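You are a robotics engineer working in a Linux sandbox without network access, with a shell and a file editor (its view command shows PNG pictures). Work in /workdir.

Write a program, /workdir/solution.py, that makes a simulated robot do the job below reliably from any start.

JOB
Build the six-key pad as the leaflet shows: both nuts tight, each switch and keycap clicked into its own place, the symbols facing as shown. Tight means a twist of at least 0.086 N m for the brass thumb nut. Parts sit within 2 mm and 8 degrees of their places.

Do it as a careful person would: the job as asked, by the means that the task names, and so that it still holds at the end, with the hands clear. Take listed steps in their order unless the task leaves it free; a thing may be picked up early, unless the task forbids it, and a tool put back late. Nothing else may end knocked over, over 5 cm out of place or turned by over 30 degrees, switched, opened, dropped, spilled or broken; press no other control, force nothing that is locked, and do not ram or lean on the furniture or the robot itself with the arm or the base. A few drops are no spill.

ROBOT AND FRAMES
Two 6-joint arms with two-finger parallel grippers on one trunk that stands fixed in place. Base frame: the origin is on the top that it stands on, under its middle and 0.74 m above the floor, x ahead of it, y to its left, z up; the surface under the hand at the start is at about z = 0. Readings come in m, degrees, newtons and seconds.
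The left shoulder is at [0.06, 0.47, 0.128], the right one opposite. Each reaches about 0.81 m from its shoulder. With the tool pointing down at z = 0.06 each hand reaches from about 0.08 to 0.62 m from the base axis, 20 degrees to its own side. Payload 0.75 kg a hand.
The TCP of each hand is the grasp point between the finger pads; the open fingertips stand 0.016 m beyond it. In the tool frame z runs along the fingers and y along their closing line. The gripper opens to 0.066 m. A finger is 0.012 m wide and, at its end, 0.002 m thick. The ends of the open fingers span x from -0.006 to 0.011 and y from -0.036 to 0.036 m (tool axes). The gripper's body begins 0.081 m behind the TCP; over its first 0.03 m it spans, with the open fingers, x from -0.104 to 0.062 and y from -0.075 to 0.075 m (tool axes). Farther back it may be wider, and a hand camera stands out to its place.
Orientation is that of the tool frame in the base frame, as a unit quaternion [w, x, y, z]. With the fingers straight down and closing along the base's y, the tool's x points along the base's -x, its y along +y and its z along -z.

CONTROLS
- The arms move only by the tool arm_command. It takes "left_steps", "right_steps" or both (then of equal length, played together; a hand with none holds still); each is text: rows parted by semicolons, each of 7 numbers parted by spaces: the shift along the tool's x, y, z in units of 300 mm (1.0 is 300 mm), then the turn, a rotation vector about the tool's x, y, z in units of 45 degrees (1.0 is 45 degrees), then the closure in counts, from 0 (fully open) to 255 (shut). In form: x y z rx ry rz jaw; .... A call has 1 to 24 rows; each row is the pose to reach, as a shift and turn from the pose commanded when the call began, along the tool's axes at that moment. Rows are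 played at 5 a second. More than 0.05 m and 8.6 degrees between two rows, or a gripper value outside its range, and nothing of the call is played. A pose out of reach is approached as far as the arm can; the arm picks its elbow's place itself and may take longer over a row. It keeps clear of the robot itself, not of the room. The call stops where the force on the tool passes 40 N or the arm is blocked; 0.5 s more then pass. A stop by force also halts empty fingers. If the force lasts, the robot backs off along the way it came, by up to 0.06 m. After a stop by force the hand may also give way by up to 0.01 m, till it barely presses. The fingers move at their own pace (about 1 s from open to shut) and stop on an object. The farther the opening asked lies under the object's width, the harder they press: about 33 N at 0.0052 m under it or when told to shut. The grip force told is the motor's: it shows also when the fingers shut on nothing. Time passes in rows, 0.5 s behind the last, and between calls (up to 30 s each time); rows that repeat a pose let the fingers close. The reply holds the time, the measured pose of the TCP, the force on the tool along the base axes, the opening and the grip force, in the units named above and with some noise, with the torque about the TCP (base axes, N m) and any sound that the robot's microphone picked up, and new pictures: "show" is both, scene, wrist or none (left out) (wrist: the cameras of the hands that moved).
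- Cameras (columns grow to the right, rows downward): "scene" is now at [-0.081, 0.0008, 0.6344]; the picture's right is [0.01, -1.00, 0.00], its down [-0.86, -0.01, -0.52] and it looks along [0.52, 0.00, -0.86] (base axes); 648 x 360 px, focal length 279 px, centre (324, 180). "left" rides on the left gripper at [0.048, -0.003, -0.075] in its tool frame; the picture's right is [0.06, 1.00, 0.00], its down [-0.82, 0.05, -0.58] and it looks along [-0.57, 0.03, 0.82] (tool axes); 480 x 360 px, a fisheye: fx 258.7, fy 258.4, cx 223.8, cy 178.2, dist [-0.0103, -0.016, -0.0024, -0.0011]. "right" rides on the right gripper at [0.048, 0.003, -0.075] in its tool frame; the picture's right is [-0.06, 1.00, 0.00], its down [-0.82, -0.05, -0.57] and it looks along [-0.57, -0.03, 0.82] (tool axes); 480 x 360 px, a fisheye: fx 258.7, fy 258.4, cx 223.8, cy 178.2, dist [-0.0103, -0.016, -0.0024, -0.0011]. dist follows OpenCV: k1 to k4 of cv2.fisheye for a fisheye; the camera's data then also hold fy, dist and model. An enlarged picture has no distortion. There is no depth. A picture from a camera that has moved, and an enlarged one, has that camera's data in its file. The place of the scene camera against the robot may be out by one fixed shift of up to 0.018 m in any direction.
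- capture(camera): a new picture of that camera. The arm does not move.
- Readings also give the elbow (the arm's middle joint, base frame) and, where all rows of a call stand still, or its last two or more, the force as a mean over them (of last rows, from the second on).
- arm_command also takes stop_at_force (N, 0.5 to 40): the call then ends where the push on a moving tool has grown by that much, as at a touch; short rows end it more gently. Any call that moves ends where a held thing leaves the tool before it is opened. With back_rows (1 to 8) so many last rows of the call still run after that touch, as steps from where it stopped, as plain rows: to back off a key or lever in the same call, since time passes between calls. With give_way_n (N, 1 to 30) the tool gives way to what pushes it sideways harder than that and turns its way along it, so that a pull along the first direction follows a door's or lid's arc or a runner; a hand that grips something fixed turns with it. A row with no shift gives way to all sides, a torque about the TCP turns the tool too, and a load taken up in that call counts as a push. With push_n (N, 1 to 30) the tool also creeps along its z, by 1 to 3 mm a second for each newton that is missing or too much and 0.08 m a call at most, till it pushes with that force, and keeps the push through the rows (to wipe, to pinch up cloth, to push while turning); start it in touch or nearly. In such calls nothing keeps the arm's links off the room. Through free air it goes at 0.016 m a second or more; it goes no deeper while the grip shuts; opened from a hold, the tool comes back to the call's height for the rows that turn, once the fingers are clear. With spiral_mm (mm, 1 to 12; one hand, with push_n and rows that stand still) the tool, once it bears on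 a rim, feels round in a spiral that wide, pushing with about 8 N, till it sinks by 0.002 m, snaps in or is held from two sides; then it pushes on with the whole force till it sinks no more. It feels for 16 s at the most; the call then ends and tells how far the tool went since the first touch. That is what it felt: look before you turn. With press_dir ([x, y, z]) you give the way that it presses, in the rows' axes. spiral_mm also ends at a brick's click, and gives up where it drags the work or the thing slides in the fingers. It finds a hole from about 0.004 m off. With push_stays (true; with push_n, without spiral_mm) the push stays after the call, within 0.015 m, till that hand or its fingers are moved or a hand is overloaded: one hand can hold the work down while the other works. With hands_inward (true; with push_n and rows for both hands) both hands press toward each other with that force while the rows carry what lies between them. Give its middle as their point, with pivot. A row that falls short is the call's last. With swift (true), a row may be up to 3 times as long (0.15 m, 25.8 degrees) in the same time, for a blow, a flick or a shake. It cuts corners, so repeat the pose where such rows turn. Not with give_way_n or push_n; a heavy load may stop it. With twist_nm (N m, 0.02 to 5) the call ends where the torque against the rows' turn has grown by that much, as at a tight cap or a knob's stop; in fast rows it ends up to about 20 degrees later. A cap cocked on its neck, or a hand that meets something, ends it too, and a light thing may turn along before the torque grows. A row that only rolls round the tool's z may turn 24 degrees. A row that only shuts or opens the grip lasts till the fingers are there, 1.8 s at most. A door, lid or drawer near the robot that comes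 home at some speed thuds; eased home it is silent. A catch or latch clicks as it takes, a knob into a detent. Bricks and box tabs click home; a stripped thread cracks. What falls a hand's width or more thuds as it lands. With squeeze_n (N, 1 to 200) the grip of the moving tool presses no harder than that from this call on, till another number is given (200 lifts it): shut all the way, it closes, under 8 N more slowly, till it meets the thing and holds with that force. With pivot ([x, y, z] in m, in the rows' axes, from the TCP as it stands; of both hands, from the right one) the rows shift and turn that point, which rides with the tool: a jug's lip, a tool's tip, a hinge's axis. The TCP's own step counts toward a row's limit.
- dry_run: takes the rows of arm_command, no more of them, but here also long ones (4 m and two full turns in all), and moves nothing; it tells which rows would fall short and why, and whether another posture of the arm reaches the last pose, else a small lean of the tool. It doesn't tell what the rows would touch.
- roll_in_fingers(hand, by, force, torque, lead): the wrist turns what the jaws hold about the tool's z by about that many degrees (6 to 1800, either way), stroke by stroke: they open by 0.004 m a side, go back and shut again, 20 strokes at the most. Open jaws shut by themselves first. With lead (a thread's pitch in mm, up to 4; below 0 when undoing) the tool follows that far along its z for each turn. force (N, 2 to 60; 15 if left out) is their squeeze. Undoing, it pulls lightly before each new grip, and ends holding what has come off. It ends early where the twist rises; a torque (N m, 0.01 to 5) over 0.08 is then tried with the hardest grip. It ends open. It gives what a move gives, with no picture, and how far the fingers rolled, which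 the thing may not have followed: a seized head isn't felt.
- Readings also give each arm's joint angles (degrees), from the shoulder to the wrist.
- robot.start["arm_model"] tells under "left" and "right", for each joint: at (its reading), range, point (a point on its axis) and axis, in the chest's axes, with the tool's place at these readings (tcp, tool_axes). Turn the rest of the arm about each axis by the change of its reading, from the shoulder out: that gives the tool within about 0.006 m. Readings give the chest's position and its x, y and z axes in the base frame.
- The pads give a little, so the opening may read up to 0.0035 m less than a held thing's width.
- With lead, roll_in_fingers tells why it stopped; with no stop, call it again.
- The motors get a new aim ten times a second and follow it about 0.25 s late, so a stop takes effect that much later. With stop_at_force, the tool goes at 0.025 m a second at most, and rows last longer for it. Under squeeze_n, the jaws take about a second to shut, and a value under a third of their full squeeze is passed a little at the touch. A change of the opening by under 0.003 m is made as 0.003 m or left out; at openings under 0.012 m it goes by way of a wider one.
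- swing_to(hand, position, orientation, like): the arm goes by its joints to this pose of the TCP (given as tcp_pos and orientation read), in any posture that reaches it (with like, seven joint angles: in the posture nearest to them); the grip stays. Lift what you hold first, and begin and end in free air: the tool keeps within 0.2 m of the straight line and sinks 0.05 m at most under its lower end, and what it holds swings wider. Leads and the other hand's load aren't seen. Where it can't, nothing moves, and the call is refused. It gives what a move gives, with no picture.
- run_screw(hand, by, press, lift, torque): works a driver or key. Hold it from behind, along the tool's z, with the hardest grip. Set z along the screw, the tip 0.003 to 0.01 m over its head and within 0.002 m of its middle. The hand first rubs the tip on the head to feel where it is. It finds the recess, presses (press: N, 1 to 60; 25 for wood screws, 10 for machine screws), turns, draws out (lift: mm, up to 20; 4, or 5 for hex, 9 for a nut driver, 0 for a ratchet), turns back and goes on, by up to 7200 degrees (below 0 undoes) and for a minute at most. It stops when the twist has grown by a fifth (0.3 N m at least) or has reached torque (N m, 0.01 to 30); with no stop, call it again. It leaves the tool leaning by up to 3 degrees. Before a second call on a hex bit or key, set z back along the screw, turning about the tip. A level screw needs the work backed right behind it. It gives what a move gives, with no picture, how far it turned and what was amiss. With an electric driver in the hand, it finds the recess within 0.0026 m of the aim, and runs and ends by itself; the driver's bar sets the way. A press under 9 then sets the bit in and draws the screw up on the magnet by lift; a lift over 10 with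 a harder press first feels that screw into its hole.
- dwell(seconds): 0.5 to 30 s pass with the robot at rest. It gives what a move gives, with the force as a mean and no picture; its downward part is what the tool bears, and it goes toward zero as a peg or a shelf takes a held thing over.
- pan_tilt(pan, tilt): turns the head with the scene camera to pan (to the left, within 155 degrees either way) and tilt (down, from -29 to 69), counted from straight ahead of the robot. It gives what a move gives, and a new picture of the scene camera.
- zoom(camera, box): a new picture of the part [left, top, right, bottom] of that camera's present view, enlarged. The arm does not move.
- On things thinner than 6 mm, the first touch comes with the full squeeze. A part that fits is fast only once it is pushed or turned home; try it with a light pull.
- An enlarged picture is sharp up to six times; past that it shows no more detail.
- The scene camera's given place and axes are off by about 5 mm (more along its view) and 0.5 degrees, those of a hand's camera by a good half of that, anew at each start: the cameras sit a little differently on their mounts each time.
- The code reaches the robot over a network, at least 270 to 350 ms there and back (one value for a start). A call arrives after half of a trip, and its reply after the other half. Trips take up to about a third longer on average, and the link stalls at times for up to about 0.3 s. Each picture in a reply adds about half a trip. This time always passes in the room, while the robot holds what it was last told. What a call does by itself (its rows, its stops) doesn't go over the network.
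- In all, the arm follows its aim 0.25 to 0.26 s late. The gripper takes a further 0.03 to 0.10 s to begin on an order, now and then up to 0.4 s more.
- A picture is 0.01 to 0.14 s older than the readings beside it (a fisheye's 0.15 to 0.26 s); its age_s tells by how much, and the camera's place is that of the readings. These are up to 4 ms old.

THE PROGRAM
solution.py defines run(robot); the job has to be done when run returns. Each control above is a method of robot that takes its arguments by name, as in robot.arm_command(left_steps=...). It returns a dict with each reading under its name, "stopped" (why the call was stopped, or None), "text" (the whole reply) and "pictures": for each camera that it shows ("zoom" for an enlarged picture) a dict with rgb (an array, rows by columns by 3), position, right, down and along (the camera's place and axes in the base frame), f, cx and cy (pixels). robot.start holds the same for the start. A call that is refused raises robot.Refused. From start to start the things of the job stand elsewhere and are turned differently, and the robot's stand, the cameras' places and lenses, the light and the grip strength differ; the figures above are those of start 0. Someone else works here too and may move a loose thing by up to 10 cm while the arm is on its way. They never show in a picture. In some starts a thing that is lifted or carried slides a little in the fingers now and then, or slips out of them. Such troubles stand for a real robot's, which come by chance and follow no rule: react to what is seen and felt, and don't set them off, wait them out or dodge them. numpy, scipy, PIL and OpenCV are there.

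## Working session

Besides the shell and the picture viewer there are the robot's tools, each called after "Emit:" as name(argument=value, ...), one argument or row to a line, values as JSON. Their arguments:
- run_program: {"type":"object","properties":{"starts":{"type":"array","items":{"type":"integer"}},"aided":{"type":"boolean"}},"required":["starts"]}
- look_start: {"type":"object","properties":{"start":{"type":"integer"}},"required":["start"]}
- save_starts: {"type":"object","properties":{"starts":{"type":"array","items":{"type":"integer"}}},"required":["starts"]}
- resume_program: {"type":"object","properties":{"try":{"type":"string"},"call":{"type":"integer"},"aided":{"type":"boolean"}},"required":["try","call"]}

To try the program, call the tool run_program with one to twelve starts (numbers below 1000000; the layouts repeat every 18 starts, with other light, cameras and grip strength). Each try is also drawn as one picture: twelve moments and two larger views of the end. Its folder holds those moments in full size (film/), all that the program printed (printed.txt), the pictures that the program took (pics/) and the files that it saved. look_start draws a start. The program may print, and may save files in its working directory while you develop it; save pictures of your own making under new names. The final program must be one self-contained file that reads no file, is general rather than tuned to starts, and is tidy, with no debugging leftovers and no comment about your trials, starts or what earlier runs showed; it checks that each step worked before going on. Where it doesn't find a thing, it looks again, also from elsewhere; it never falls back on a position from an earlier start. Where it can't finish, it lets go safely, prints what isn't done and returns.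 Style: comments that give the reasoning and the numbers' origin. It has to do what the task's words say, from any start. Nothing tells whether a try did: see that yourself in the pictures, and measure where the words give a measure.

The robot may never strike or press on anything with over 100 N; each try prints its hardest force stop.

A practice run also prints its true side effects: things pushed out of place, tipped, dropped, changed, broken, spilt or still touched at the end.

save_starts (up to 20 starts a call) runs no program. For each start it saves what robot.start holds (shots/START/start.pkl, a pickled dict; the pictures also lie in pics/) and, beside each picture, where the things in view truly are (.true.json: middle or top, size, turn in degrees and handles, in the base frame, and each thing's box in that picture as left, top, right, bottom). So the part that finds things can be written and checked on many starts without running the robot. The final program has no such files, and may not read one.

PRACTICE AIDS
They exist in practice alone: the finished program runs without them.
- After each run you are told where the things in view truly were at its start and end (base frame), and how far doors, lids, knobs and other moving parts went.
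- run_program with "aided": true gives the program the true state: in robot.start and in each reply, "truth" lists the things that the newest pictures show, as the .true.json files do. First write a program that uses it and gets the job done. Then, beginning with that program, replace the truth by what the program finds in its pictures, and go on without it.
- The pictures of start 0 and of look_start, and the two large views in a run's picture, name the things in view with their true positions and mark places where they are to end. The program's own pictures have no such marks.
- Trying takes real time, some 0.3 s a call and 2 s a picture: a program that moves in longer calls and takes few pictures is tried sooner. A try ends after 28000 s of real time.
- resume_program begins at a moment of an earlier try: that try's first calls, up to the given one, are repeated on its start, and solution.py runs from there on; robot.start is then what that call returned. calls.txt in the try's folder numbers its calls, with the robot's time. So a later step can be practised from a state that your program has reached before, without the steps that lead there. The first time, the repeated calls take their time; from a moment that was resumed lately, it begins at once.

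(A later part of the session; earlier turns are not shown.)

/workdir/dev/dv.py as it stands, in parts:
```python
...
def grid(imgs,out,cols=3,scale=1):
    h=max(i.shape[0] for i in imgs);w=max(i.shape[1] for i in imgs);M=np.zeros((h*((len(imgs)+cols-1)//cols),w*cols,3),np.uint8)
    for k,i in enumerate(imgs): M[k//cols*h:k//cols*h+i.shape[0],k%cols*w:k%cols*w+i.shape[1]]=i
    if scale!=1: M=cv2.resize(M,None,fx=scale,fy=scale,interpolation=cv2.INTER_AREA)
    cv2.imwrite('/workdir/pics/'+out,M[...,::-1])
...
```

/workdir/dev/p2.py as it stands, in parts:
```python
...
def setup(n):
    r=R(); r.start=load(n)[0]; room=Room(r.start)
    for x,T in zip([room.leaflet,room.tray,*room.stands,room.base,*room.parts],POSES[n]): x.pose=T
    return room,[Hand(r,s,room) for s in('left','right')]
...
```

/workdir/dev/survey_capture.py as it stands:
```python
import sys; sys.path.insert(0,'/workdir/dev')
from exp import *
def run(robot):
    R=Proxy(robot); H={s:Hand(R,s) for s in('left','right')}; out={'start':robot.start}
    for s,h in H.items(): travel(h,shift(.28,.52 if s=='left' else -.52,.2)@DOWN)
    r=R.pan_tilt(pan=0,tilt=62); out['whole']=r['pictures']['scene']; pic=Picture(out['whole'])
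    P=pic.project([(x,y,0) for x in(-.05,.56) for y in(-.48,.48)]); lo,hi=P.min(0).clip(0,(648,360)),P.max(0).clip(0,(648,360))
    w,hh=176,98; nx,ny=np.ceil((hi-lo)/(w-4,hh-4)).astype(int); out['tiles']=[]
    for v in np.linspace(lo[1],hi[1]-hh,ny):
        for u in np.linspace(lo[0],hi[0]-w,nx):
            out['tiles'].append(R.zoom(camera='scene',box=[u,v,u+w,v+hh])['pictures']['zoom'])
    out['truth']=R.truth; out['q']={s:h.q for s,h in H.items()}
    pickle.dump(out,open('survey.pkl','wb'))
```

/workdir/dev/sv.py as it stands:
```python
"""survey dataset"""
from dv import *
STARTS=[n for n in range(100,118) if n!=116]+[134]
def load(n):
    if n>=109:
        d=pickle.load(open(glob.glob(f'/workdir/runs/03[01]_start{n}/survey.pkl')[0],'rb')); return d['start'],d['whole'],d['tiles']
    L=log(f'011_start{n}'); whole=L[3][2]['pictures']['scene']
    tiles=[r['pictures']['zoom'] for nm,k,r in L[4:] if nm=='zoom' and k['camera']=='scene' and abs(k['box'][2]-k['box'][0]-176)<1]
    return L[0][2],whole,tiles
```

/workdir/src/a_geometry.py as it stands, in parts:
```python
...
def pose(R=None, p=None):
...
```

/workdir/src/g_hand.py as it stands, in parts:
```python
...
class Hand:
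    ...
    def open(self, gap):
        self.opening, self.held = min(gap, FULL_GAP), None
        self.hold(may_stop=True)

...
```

View /workdir/pics/t.png

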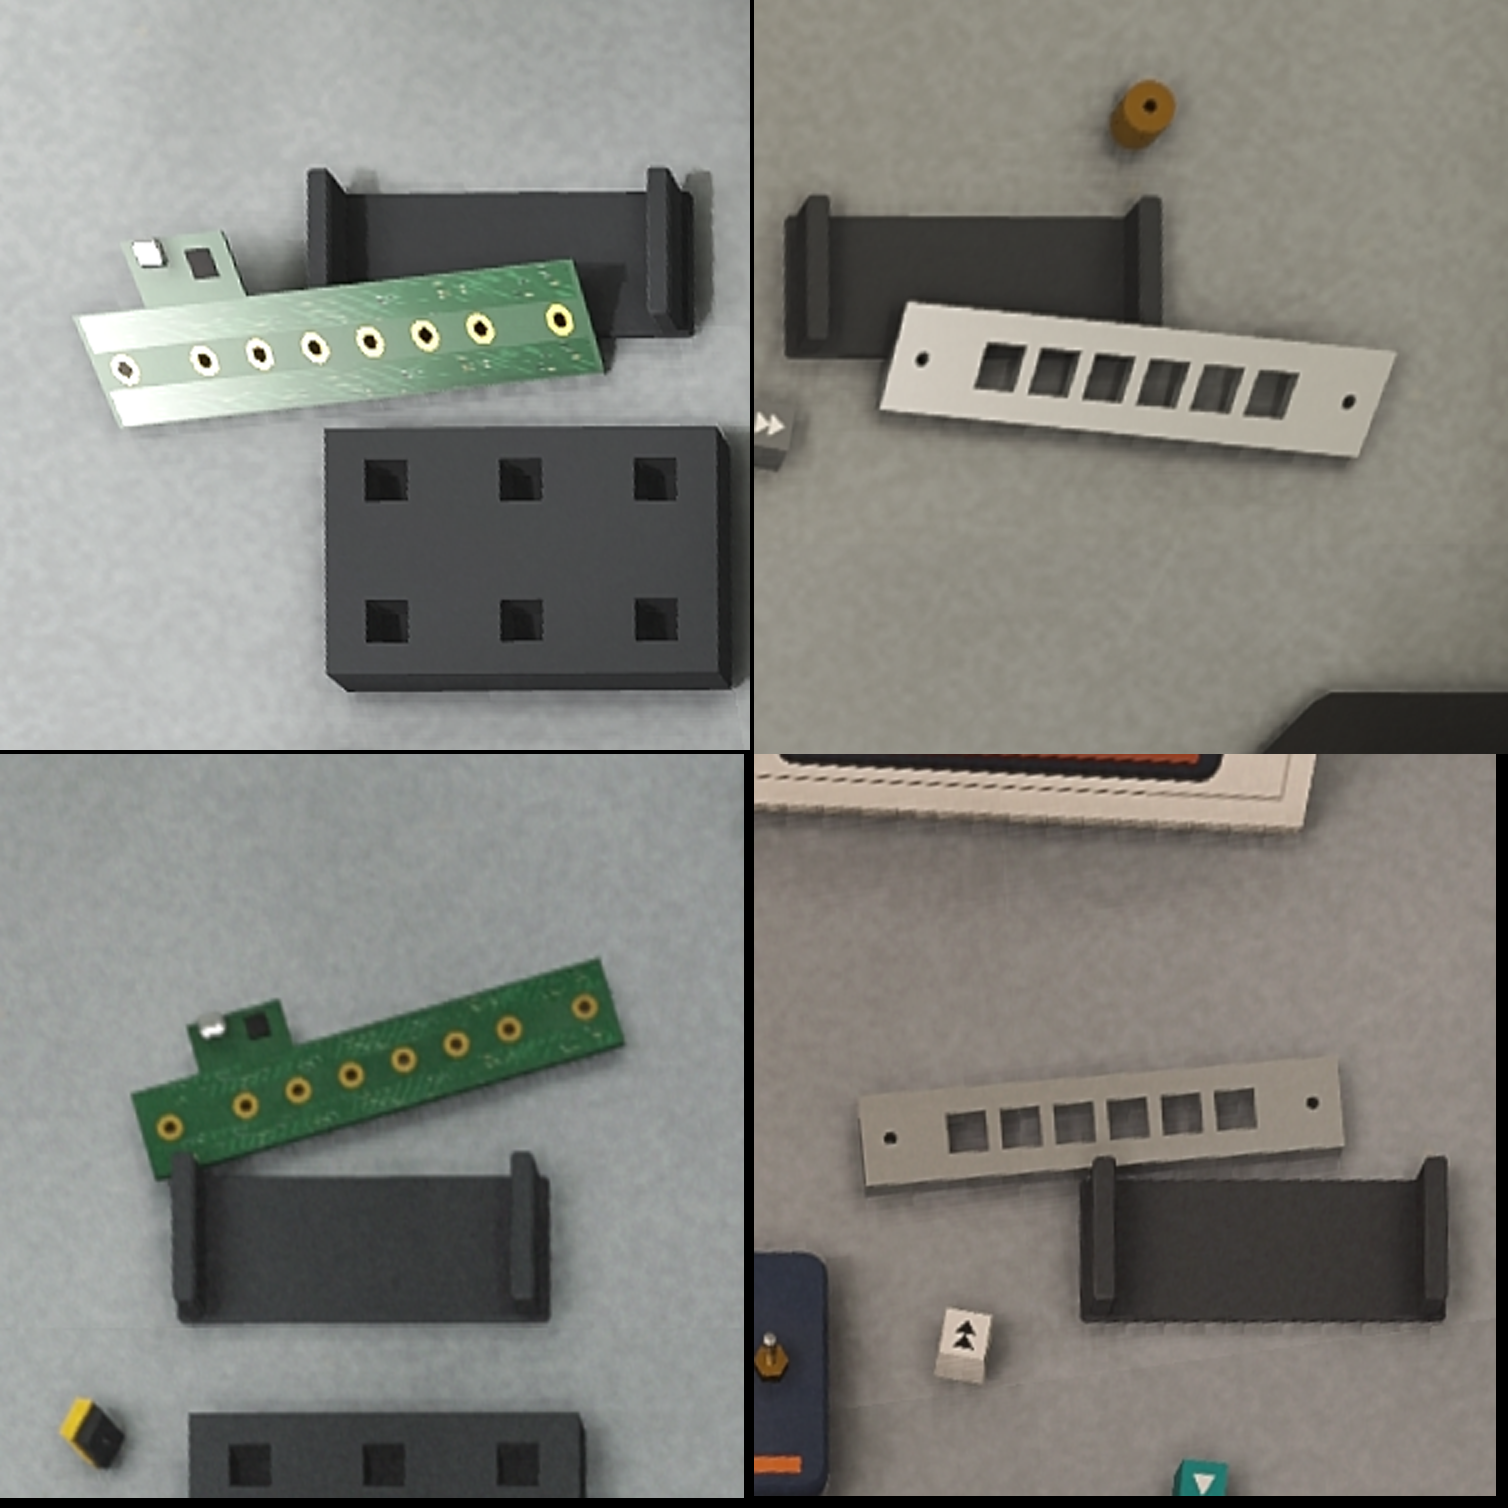

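```bash
cd /workdir; grep -n "order" dev/hand_old.py | head -30; for r in 021 022 029; do echo == $r; ls runs/${r}_start105 | head -20 | tr '\n' ' '; tail -n 45 runs/${r}_start105/printed.txt | cut -c1-260; done
```

```text
29:        self.order = None       # the pose last ordered, as the robot counts; None after a stop
61:        """Rows count from the last order, which a stop leaves unknown: gives a known one again."""
62:        order = self.told.tool(self.q - self.told.slack(self.q)[0])
63:        x, y, z, w = Rotation.from_matrix(order[:3, :3]).as_quat()
65:            self.note(self.robot.swing_to(hand=self.side, position=order[:3, 3].tolist(), orientation=[w, x, y, z]))
68:        self.order = order
70:    def send(self, orders, **options):
71:        """Plays joint orders as rows, each within a row's limits of 0.05 m and 8.6 degrees."""
72:        if self.order is None:
74:        poses, last = [], self.order
75:        for goal in map(self.told.tool, orders):
83:            steps = (to_vector(inverse(self.order) @ T) / ((0.3,) * 3 + (45 * DEG,) * 3) for T in batch)
86:            self.order = batch[-1]
88:                self.order = reading(reply, self.side)
93:        """Leads the joints along a path, ordering ahead of it by their sag and friction."""
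94:        orders, last = [], self.q
97:            orders.append(q - sag + friction * np.clip((q - last) / 0.1, -1, 1))
99:        return self.send(orders, **options)
104:        The soft joints are springs: each is ordered ahead by what its share of the force bends it.
105:        An order that simply lies deeper would also shove sideways, by half as much.
141:        """Repeats the last order, as while the fingers move."""
142:        if self.order is None:
144:        return self.send([self.told.solve(self.order, self.q)] * rows, **options)
152:        self.order = reading(reply, self.side) if reply["stopped"] else self.order @ turn("z", degrees)
== 021
calls.txt film film.png log.pkl pics printed.txt seat.pkl solution.py True [([0.265, 0.007, 0.016], -88.0), ([0.267, -0.068, 0.032], 75.0)]
16.799999999999997 [0.4 0.1 0.1] [266.25 -65.17  30.5 ]
16.799999999999997 [ 0.8  1.5 11.5] [266.16 -65.27  30.3 ]
  [191 298s] arm_command stopped in row 9 (right hand): the torque grew by the amount asked; the commanded pose is now the measured one ['stopped in row 9 (right hand): the torque grew by the amount asked; the commanded pose is now the measured one']
-89.8181851222446 -0.06 [1.2 2.3 2. ] [266.74 -67.64  29.6 ] [([0.264, 0.006, 0.016], -89.0), ([0.266, -0.069, 0.032], 16.0)]
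CHECKPOINT seat 192
-87.8 2.0 0.08 [2.  3.5 6.2] 16.8 [([0.264, 0.006, 0.016], -89.0), ([0.266, -0.069, 0.032], 14.0)]
-84.1 2.3 0.13 [1.5 2.5 6.7] 16.8 [([0.264, 0.006, 0.016], -89.0), ([0.266, -0.069, 0.032], 10.0)]
-79.6 1.8 0.08 [2.  3.1 4.7] 17.0 [([0.264, 0.006, 0.016], -89.0), ([0.266, -0.069, 0.032], 10.0)]
-75.0 1.1 0.08 [0.9 2.3 4.3] 17.0 [([0.264, 0.006, 0.016], -89.0), ([0.266, -0.069, 0.032], 9.0)]
-71.1 1.3 0.04 [1.7 1.3 4.1] 16.8 [([0.264, 0.006, 0.016], -89.0), ([0.266, -0.069, 0.032], 9.0)]
-67.1 1.2 -0.01 [ 0.1 -0.3  0.2] 16.7 [([0.264, 0.006, 0.016], -89.0), ([0.266, -0.069, 0.032], 9.0)]
-62.5 0.7 -0.02 [-1.5 -2.8  2.3] 16.3 [([0.264, 0.006, 0.016], -89.0), ([0.266, -0.069, 0.032], 9.0)]
-59.2 1.3 0.05 [0.3 2.2 3.2] 16.0 [([0.264, 0.006, 0.016], -89.0), ([0.266, -0.069, 0.032], 9.0)]
-55.6 1.8 0.17 [ 0.8 -0.7  2.8] 15.8 [([0.264, 0.006, 0.016], -89.0), ([0.266, -0.069, 0.032], 9.0)]
-51.8 2.0 0.15 [2.5 1.5 5.1] 15.8 [([0.264, 0.006, 0.016], -89.0), ([0.266, -0.069, 0.032], 7.0)]
-48.0 2.2 0.18 [3.  5.2 5.6] 15.8 [([0.264, 0.006, 0.016], -89.0), ([0.266, -0.069, 0.032], 4.0)]
-44.1 2.3 0.19 [1.8 4.7 4.7] 16.0 [([0.264, 0.006, 0.016], -89.0), ([0.266, -0.069, 0.032], 1.0)]
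-40.2 2.4 0.24 [-0.9 -2.6  1.4] 16.0 [([0.264, 0.006, 0.016], -89.0), ([0.266, -0.069, 0.032], -2.0)]
-36.3 2.5 0.22 [-0.7 -0.7  5.2] 16.0 [([0.264, 0.006, 0.016], -89.0), ([0.266, -0.069, 0.032], -5.0)]
== 022
calls.txt film film.png log.pkl pics printed.txt solution.py -84.2 2.2 0.08 6.3 16.8 [-89.0, 10.0]
-76.0 1.9 0.08 5.2 17.0 [-89.0, 9.0]
-67.6 1.5 0.03 4.0 16.7 [-89.0, 9.0]
-59.2 1.1 0.01 5.7 16.0 [-89.0, 9.0]
-52.1 2.0 0.15 4.2 15.8 [-89.0, 7.0]
-44.5 2.4 0.21 4.0 16.0 [-89.0, 1.0]
-36.6 2.5 0.21 5.3 16.0 [-89.0, -4.0]
-28.2 2.1 0.2 4.2 16.5 [-89.0, -7.0]
-20.5 2.4 0.12 7.4 16.8 [-89.0, -8.0]
-11.5 1.4 0.1 6.2 16.3 [-89.0, -9.0]
-3.9 1.8 0.06 8.3 15.8 [-89.0, -9.0]
4.2 1.7 0.04 8.0 15.8 [-89.0, -9.0]
12.1 1.8 0.12 4.7 15.8 [-89.0, -9.0]
20.4 1.4 0.04 12.1 15.5 [-89.0, -9.0]
28.2 1.7 0.09 8.5 15.1 [-89.0, -9.0]
36.2 1.6 0.07 10.6 14.5 [-89.0, -9.0]
43.8 2.0 0.13 8.8 13.9 [-89.0, -10.0]
51.9 2.0 0.12 7.6 13.8 [-89.0, -10.0]
  [231 340s] arm_command stopped in row 3 (right hand): the held thing left the tool; the commanded pose is now the measured one ['stopped in row 3 (right hand): the held thing left the tool; the commanded pose is now the measured one']
60.5 0.0 -0.04 2.7 0.0 [-86.0, -8.0]
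68.4 0.1 0.03 2.2 0.0 [-86.0, -8.0]
== 029
calls.txt d001.png d002.png d003.png d004.png d005.png d006.png d007.png film film.png log.pkl moves.pkl pics printed.txt solution.py  inhand  1 0.7 349 [-0.18  0.01 -0.32 -0.04  0.46  0.02] gap 13.1
 sight pad 2 0.99 327 [-0.72  0.29  0.29  0.04  0.03  0.01]
[ 0.78  0.05  4.22 -0.15 -0.01 -0.02]
  [209 307s] arm_command stopped in row 2 (right hand): it sank and bears again, or is held from two sides; the commanded pose is now the measured one ['the right tool went since the first touch: [0.0001, 0.001, -0.0013]', 'heard: snap', 'stopped in row 2 (rig
   spiral took 2.5
[-1.67  0.89 -0.53  0.3   0.68 -0.08] [ 0.7 -1.1  0.9] [('brown key switch', [0.265, 0.002, 0.027], 92.0, 0), ('keypad base', [0.265, 0.011, 0.016], -88.0, 0)]
[('brown key switch', [0.265, 0.001, 0.027], 92.0, 0)]
 sight cap 3 0.8 383 [-1.81  1.75  1.32 -0.14 -0.2  -0.43]
 sight cap 4 0.88 444 [ 0.06 -0.14  0.04 -0.01 -0.01 -0.03]
 at True [-0.61 -0.64  0.32  0.06 -0.1   0.05]
 gap 16.2 
 inhand cap 5 0.75 413 [-0.23 -0.58 -0.27  0.35  0.26  0.  ] gap 16.2
 inhand  6 0.8 413 [ 0.01 -0.01  0.   -0.07  0.02  0.03] gap 16.2
(2, 0) [ 1.67 -0.11 11.33] [ 2.35 -0.2   9.92] 6.6 0.041 16.2
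(-2, 0) [-2.37 -0.1  12.09] [-2.56  0.09  9.99] 5.8 0.041 16.2
(0, 2) [-0.13  2.4  13.29] [-0.75  2.82 10.2 ] 5.4 0.041 16.2
(0, -2) [-0.72 -2.47 12.29] [-0.82 -2.24 10.08] 6.6 0.041 16.2
(1.3, 0) [ 1.22  0.31 12.36] [0.81 0.13 8.86] 5.2 0.04 16.2
(-1.3, 0) [-1.28 -0.18 11.52] [-1.16 -0.11  6.62] 3.8 0.037 16.2
(0, 1.3) [-0.17  1.2  11.79] [0.13 0.44 6.9 ] 3.5 0.037 16.2
(0, -1.3) [-0.2  -1.38 12.7 ] [-0.04 -1.2  10.29] 6.3 0.041 16.2
[ 1.3   1.55 12.14  0.01  0.08  0.14]
  [368 519s] arm_command  ['the right tool went since the first touch: [0.0, -0.0006, 0.0]']
   spiral took 18.2
[-0.27  1.3   6.54  0.33  1.25 -0.67] [-5.  -7.3 10. ] [('white keycap', [0.266, 0.0, 0.037], -88.0, 2), ('keypad base', [0.265, 0.011, 0.016], -88.0, 0)]
 sight  7 0.74 393 [-0.01 -0.14  0.45 -0.77 -1.25  0.23]
[-0.45  1.21  7.06 -0.28 -0.   -0.44] [('white keycap', [0.266, 0.0, 0.037], -88.0, 0)]
```

```bash
cd /workdir/dev; python - <<'EOF'
from p2 import *
room,H=setup(105)
print([ (p.name,round(p.pose[2,3]*1e3,1)) for p in room.parts])
print(H[0].told.limits)
import glob
for f in glob.glob('/workdir/runs/030_start116/pics/*.png')[:3]+glob.glob('/workdir/shots/2/pics/*.png'):
    im=cv2.imread(f); print(f,im.min(),im.max(),im.mean().round(2),im.std().round(2))
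EOF
```

```text
[('circuit board', np.float64(12.8)), ('switch plate', np.float64(15.6)), ('left thumb nut', np.float64(-3.0)), ('right thumb nut', np.float64(-3.0)), ('red switch', np.float64(7.9)), ('yellow switch', np.float64(7.9)), ('blue switch', np.float64(7.9)), ('brown switch', np.float64(7.9)), ('green switch', np.float64(7.9)), ('purple switch', np.float64(7.9)), ('white keycap', np.float64(0.0)), ('teal keycap', np.float64(-0.0)), ('grey keycap', np.float64(0.0)), ('orange keycap', np.float64(-0.0)), ('black keycap', np.float64(-0.0)), ('pink keycap', np.float64(0.0))]
[[-175.  175.]
 [-104.   70.]
 [   2.  178.]
 [-175.  175.]
 [-105.  126.]
 [-175.  175.]]
/workdir/runs/030_start116/pics/011_zoom.png 17 24 20.31 0.76
/workdir/runs/030_start116/pics/008_zoom.png 17 24 20.31 0.76
/workdir/runs/030_start116/pics/000_scene.png 0 202 20.38 2.46
/workdir/shots/2/pics/000_scene.png 0 248 22.36 3.04
/workdir/shots/2/pics/000_left.png 0 25 19.51 2.87
/workdir/shots/2/pics/000_right.png 0 30 21.62 3.38
```

```bash
cd /workdir/dev; python - <<'EOF'
from sv import *
d=pickle.load(open(glob.glob('/workdir/runs/030_start116/survey.pkl')[0],'rb'))
ims=[]
for p in (d['whole'],d['start']['pictures']['scene'],d['start']['pictures']['right'],d['tiles'][5]):
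    a=p['rgb'].astype(np.float32); b=cv2.GaussianBlur(a,(0,0),5); print(a.mean((0,1)),a.std(),b.std((0,1)))
    ims.append(((b-np.median(b,(0,1)))*200+128).clip(0,255).astype(np.uint8))
grid(ims,'t.png',2,.7)
print(d['start']['text'][:300])
EOF
```

```text
[20.15 20.31 20.49] 0.9664716 [0.6 0.6 0.6]
[20.25 20.38 20.51] 2.4645634 [1.84 1.54 0.74]
[20.03 18.32 17.55] 2.9724 [2.5  2.28 2.19]
[20.14 20.3  20.49] 0.7605275 [0.08 0.08 0.08]
time: 0.0
left_tcp_pos: [0.3382, 0.2453, 0.2676]
left_orientation: [-0.005, 0.001, 1.0, 0.004]
left_wrist_force: [0.6, 0.1, -0.4]
left_wrist_torque: [0.02, 0.04, -0.03]
left_finger_gap: 0.066
left_gripper_force: 0.1
left_joint angles: [38.9, 0.7, 0.0, 81.6, 0.0, 98.5, 38.8]
left_elbow: [0.109, 0.429
```

View /workdir/pics/t.png

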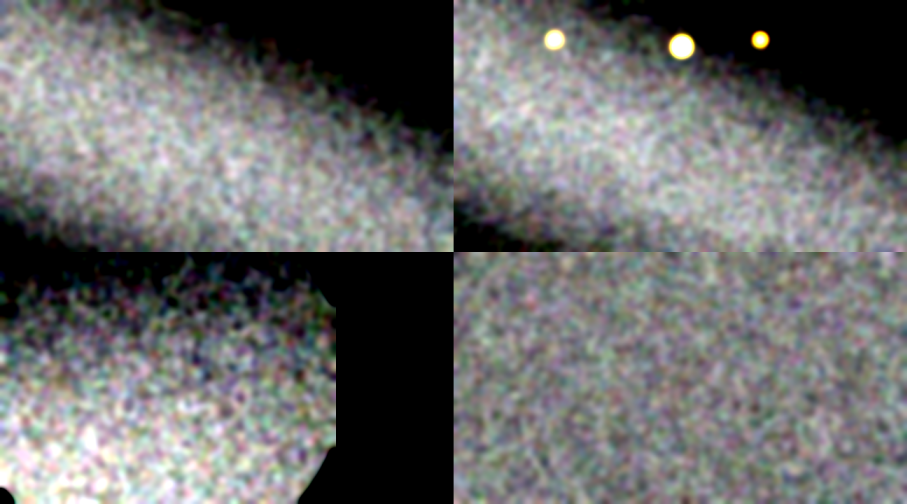

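```bash
cd /workdir; cat runs/021_start105/solution.py; cat runs/020_start105/solution.py; cut -c1-220 runs/020_start105/printed.txt | tail -40; cut -c1-200 runs/018_start105/printed.txt | tail -22
```

```text
import sys; sys.path.insert(0,'/workdir/dev')
from exp import *
def yaws(R):
    r=R.capture(camera='right'); t=r['truth']; t=t if isinstance(t,list) else t['things']
    return [(x['centre'],x['yaw']) for x in t if x['name']=='keypad base' or (x['name']=='brass thumb nut' and x['centre'][2]>.02)]
def run(robot):
    R,H,pad,T=restore(robot,'020_start105','s6'); h=H['right']
    axis=inverse(h.chain.flange)[:3,3]*(1,1,0)
    g=turn('z',bearing(-h.pose[:3,0]))@DOWN; goal=shift(*(T[:3,3]+[0,0,.004]-g[:3,:3]@axis))@g
    print(h.settle(goal,.6*MM,1*MM),yaws(R))
    h.grip(30); print(h.gap,h.force,h.pose[:3,3]*1e3); h.press(h.pose,4,8,12,12); print(h.gap,h.force,h.pose[:3,3]*1e3)
    for k in range(3):
        r=h.roll(80,8,twist_nm=.06); print(h.q[5],h.torque[2],h.force,h.pose[:3,3]*1e3,yaws(R))
        if r['stopped']: break
    checkpoint('seat',R,H,pad,T)
    h.press(h.pose,4,8,12,12)
    for k in range(14):
        r=h.roll(4); o=h.told.solve(h.order,h.q); print(round(h.q[5],1),round(o[5]-h.q[5],1),h.torque[2],h.force,round(h.gap,1),yaws(R))
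    R.save()
import sys; sys.path.insert(0,'/workdir/dev')
from exp import *
def run(robot):
    R,h_,pad,G=restore(robot,'018_start105','overstud'); H=h_; h=H['right']
    stud=shift(75*MM,0,STUD_TOP*MM); axis=inverse(h.chain.flange)[:3,3]*(1,1,0)
    h.glide(shift(z=.025)@h.pose); pad=sight(h,STACK,pad,.005,extra=(NUT,h.pose@G),prior=resting(pad,1,.2),tag='pad')
    def goal(z,q6,pt): 
        p=(pad@stud)[:3,3]+[0,0,z]; g=turn('z',bearing(-h.pose[:3,0])-(q6-h.q[5]))@DOWN
        return shift(*(p-g[:3,:3]@pt))@g
    travel(h,goal(.025,-150,G[:3,3]),.05); print(h.q)
    pad=sight(h,STACK,pad,.002,extra=(NUT,h.pose@G),prior=resting(pad,1,.2),tag='pad'); G=inhand(h,NUT,G)
    h.glide(goal(.004,-150,G[:3,3]),.006); ok=h.settle(goal(.002,-150,G[:3,3]),.5*MM,1*MM,[G[:3,3]],8); print(ok,show(inverse(pad@stud)@h.pose@G))
    h.glide(goal(-.003,-150,G[:3,3]),.002); print(show(inverse(pad@stud)@h.pose@G),h.force); G=inhand(h,NUT,G)
    checkpoint('onstud',R,H,pad,G); T=h.pose@G
    for i in range(9):
        if i: h.grip(10)
        tq=[]
        for k in range(2): h.roll(150); tq.append(h.torque[2])
        h.open(26); h.roll(-300)
        T=sight(h,NUT,T,.003,prior=resting(T,2,1),tag='nut')
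        print(i,'t',R.t,'nut',(inverse(pad@stud)@T)[:3,3]*1e3,'axis',apply(inverse(T)@h.pose,axis)[2]*1e3,(apply(h.pose,axis)-T[:3,3])[:2]*1e3,tq,tr(R,'keypad base','brass thumb nut'))
        checkpoint('s%d'%i,R,H,pad,T)
    R.save()
 sight pad 1 0.99 90 [-0.69 -0.01  0.27 -0.01 -0.01 -0.19]
[  63.68   23.35   86.83   -2.45   69.53 -150.32]
 sight pad 2 0.99 338 [ 0.45 -0.06  0.06 -0.04 -0.04 -0.05]
 inhand  3 0.93 224 [ 0.11  0.39 -0.01  1.04 -0.31 -4.95] gap 16.0
True [  -0.06    0.19    1.97    0.18   -2.61 -121.33]
[  -0.53    0.7    -0.43    0.18   -2.6  -121.23] [-0.8 -2.4  8.1]
 inhand  4 0.94 222 [ 0.3   0.66 -0.03 -1.35  0.41  0.89] gap 16.0
CHECKPOINT onstud 143
 sight nut 5 0.8 316 [ 0.05 -0.44 -0.24  0.06  0.19 -0.8 ]
0 t 218.3 nut [-0.04  1.19 -0.86] axis -1.7926201246544908 [-0.03 -1.27] [np.float64(0.05), np.float64(-0.04)] [('keypad base', [0.265, 0.008, 0.016], -88.0, 0), ('brass thumb nut', [0.435, -0.025, 0.006], 0.0, 0)]
CHECKPOINT s0 148
 sight nut 6 0.8 317 [-0.12  0.8  -0.85 -0.11 -0.06  0.93]
1 t 229.6 nut [ 0.72  0.87 -1.7 ] axis -2.5206381021431747 [ 1.06 -0.91] [np.float64(0.01), np.float64(0.01)] [('keypad base', [0.265, 0.008, 0.016], -88.0, 0), ('brass thumb nut', [0.435, -0.025, 0.006], 0.0, 0)]
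CHECKPOINT s1 154
 sight nut 7 0.84 318 [ 0.11  0.05 -0.52 -0.11 -0.1  -1.9 ]
2 t 241.2 nut [ 0.71  0.75 -2.22] axis -2.6274983406061097 [ 0.23 -0.83] [np.float64(0.02), np.float64(0.02)] [('keypad base', [0.265, 0.008, 0.016], -88.0, 0), ('brass thumb nut', [0.435, -0.025, 0.006], 0.0, 0)]
CHECKPOINT s2 160
 sight nut 8 0.8 316 [ 0.05  0.8  -0.4  -0.07 -0.06 -2.1 ]
3 t 252.8 nut [ 1.37  0.28 -2.62] axis -2.0667762641447744 [ 1.5 -0.9] [np.float64(0.03), np.float64(0.0)] [('keypad base', [0.265, 0.007, 0.016], -88.0, 0), ('brass thumb nut', [0.435, -0.025, 0.006], 0.0, 0)]
CHECKPOINT s3 166
 sight nut 9 0.77 313 [-0.39  0.49 -0.63  0.01  0.07  3.48]
4 t 264.6 nut [ 1.99  0.32 -3.25] axis -1.615037203576272 [ 2.21 -0.28] [np.float64(0.02), np.float64(-0.03)] [('keypad base', [0.265, 0.006, 0.016], -88.0, 0), ('brass thumb nut', [0.435, -0.025, 0.006], 0.0, 0)]
CHECKPOINT s4 172
 sight nut 10 0.76 313 [ 0.64 -0.44 -0.51  0.09  0.01 -1.38]
5 t 276.2 nut [ 1.29 -0.01 -3.76] axis -1.066796683980562 [ 1.82 -0.84] [np.float64(0.02), np.float64(0.04)] [('keypad base', [0.265, 0.007, 0.016], -88.0, 0), ('brass thumb nut', [0.435, -0.025, 0.006], 0.0, 0)]
CHECKPOINT s5 178
 sight nut 11 0.76 309 [-0.4   0.41 -0.63 -0.04  0.01  0.2 ]
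6 t 287.6 nut [ 1.85  0.11 -4.39] axis -0.37030669414527606 [ 2.92 -0.76] [np.float64(0.0), np.float64(-0.01)] [('keypad base', [0.265, 0.007, 0.016], -88.0, 0), ('brass thumb nut', [0.435, -0.025, 0.006], 0.0, 0)]
CHECKPOINT s6 184
  [187 295s] arm_command stopped in row 5 (right hand): the held thing left the tool; the commanded pose is now the measured one ['stopped in row 5 (right hand): the held thing left the tool; the commanded pose is now th
  [189 300s] arm_command  ['right hand out of reach, approached as far as the arm can: row 13 (row 13: joint 6 at its end (1 is at the shoulder); short by 0.001 m and 14.0 degrees)']
 sight nut 12 0.03 314 [-3.42 -1.77  0.01 -0.    0.03 -0.45]
7 t 299.8 nut [ 2.15  3.94 -4.41] axis -0.13849872131492297 [-3.17 -0.03] [np.float64(0.08), np.float64(-0.04)] [('keypad base', [0.257, 0.034, 0.016], -92.0, 0), ('brass thumb nut', [0.435, -0.025, 0.006], 0.0, 0)]
CHECKPOINT s7 190
 sight nut 13 0.04 281 [ 3.03 -2.37 -0.04  0.04  0.   -5.93]
8 t 312.1 nut [-1.47  2.65 -4.45] axis 0.10212592139248193 [-5.77 -0.85] [np.float64(0.0), np.float64(0.01)] [('keypad base', [0.252, 0.033, 0.016], -96.0, 0), ('brass thumb nut', [0.435, -0.025, 0.006], 0.0, 0)]
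CHECKPOINT s8 196
 gap 17.2 
 inhand nut 4 0.93 259 [ 0.87  0.35  0.41  0.31 -0.23  0.38] gap 17.0
G [ -4.    -0.1    3.4  -89.33 155.77  -0.56]
 sight pad 5 0.89 263 [ 2.69  0.21  0.08 -0.01 -0.02  0.08]
 inhand  6 0.95 259 [ 0.    0.01 -0.03 -0.02  0.04  0.  ] gap 17.0
True [ 0.38 -0.16  1.27 -0.2   0.76 92.52]
CHECKPOINT overstud 129
[ 0.58 -0.38  0.37 -0.2   0.76 92.61] [-2.  -4.2 10.6]
 inhand  7 0.97 223 [ 0.08  0.22 -0.1  -0.28 -0.05 -5.18] gap 16.0
CHECKPOINT onstud 131
  [132 234s] roll_in_fingers  ['fingers rolled: 360.0', 'strokes: 6']
[  0.88  -1.63  -2.21  -0.17  -0.6  -31.46] [ 1.9  3.6 -0.8] 26.2
 sight nut 8 0.78 304 [ 0.56 -1.44  1.36 -0.27 -0.22 -0.62]
  [134 268s] roll_in_fingers  ['fingers rolled: 360.0', 'strokes: 4']
[  2.72  -4.24  -4.77  -0.14  -0.95 -30.34] [-0.3 -1.5  0.3] 26.0
 sight nut 9 0.17 303 [ 0.56 -2.64 -2.69  0.22  0.35 -0.39]
  [136 295s] roll_in_fingers  ['fingers rolled: 360.0', 'strokes: 3']
[  3.87  -4.44  -6.46  -0.2   -1.16 -30.09] [1.5 2.1 0.6] 26.2
 sight nut 10 0.08 318 [-0.67 -3.45 -0.16 -0.17 -0.18 -0.12]
  [138 330s] roll_in_fingers  ['fingers rolled: 360.0', 'strokes: 3']
[  4.73  -6.44  -5.4   -0.5   -1.77 -28.88] [-0.6 -1.7  0.5] 46.199999999999996
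 sight nut 11 0.07 306 [ 0.99 -1.36 -0.44 -0.54  0.62  0.02]
```

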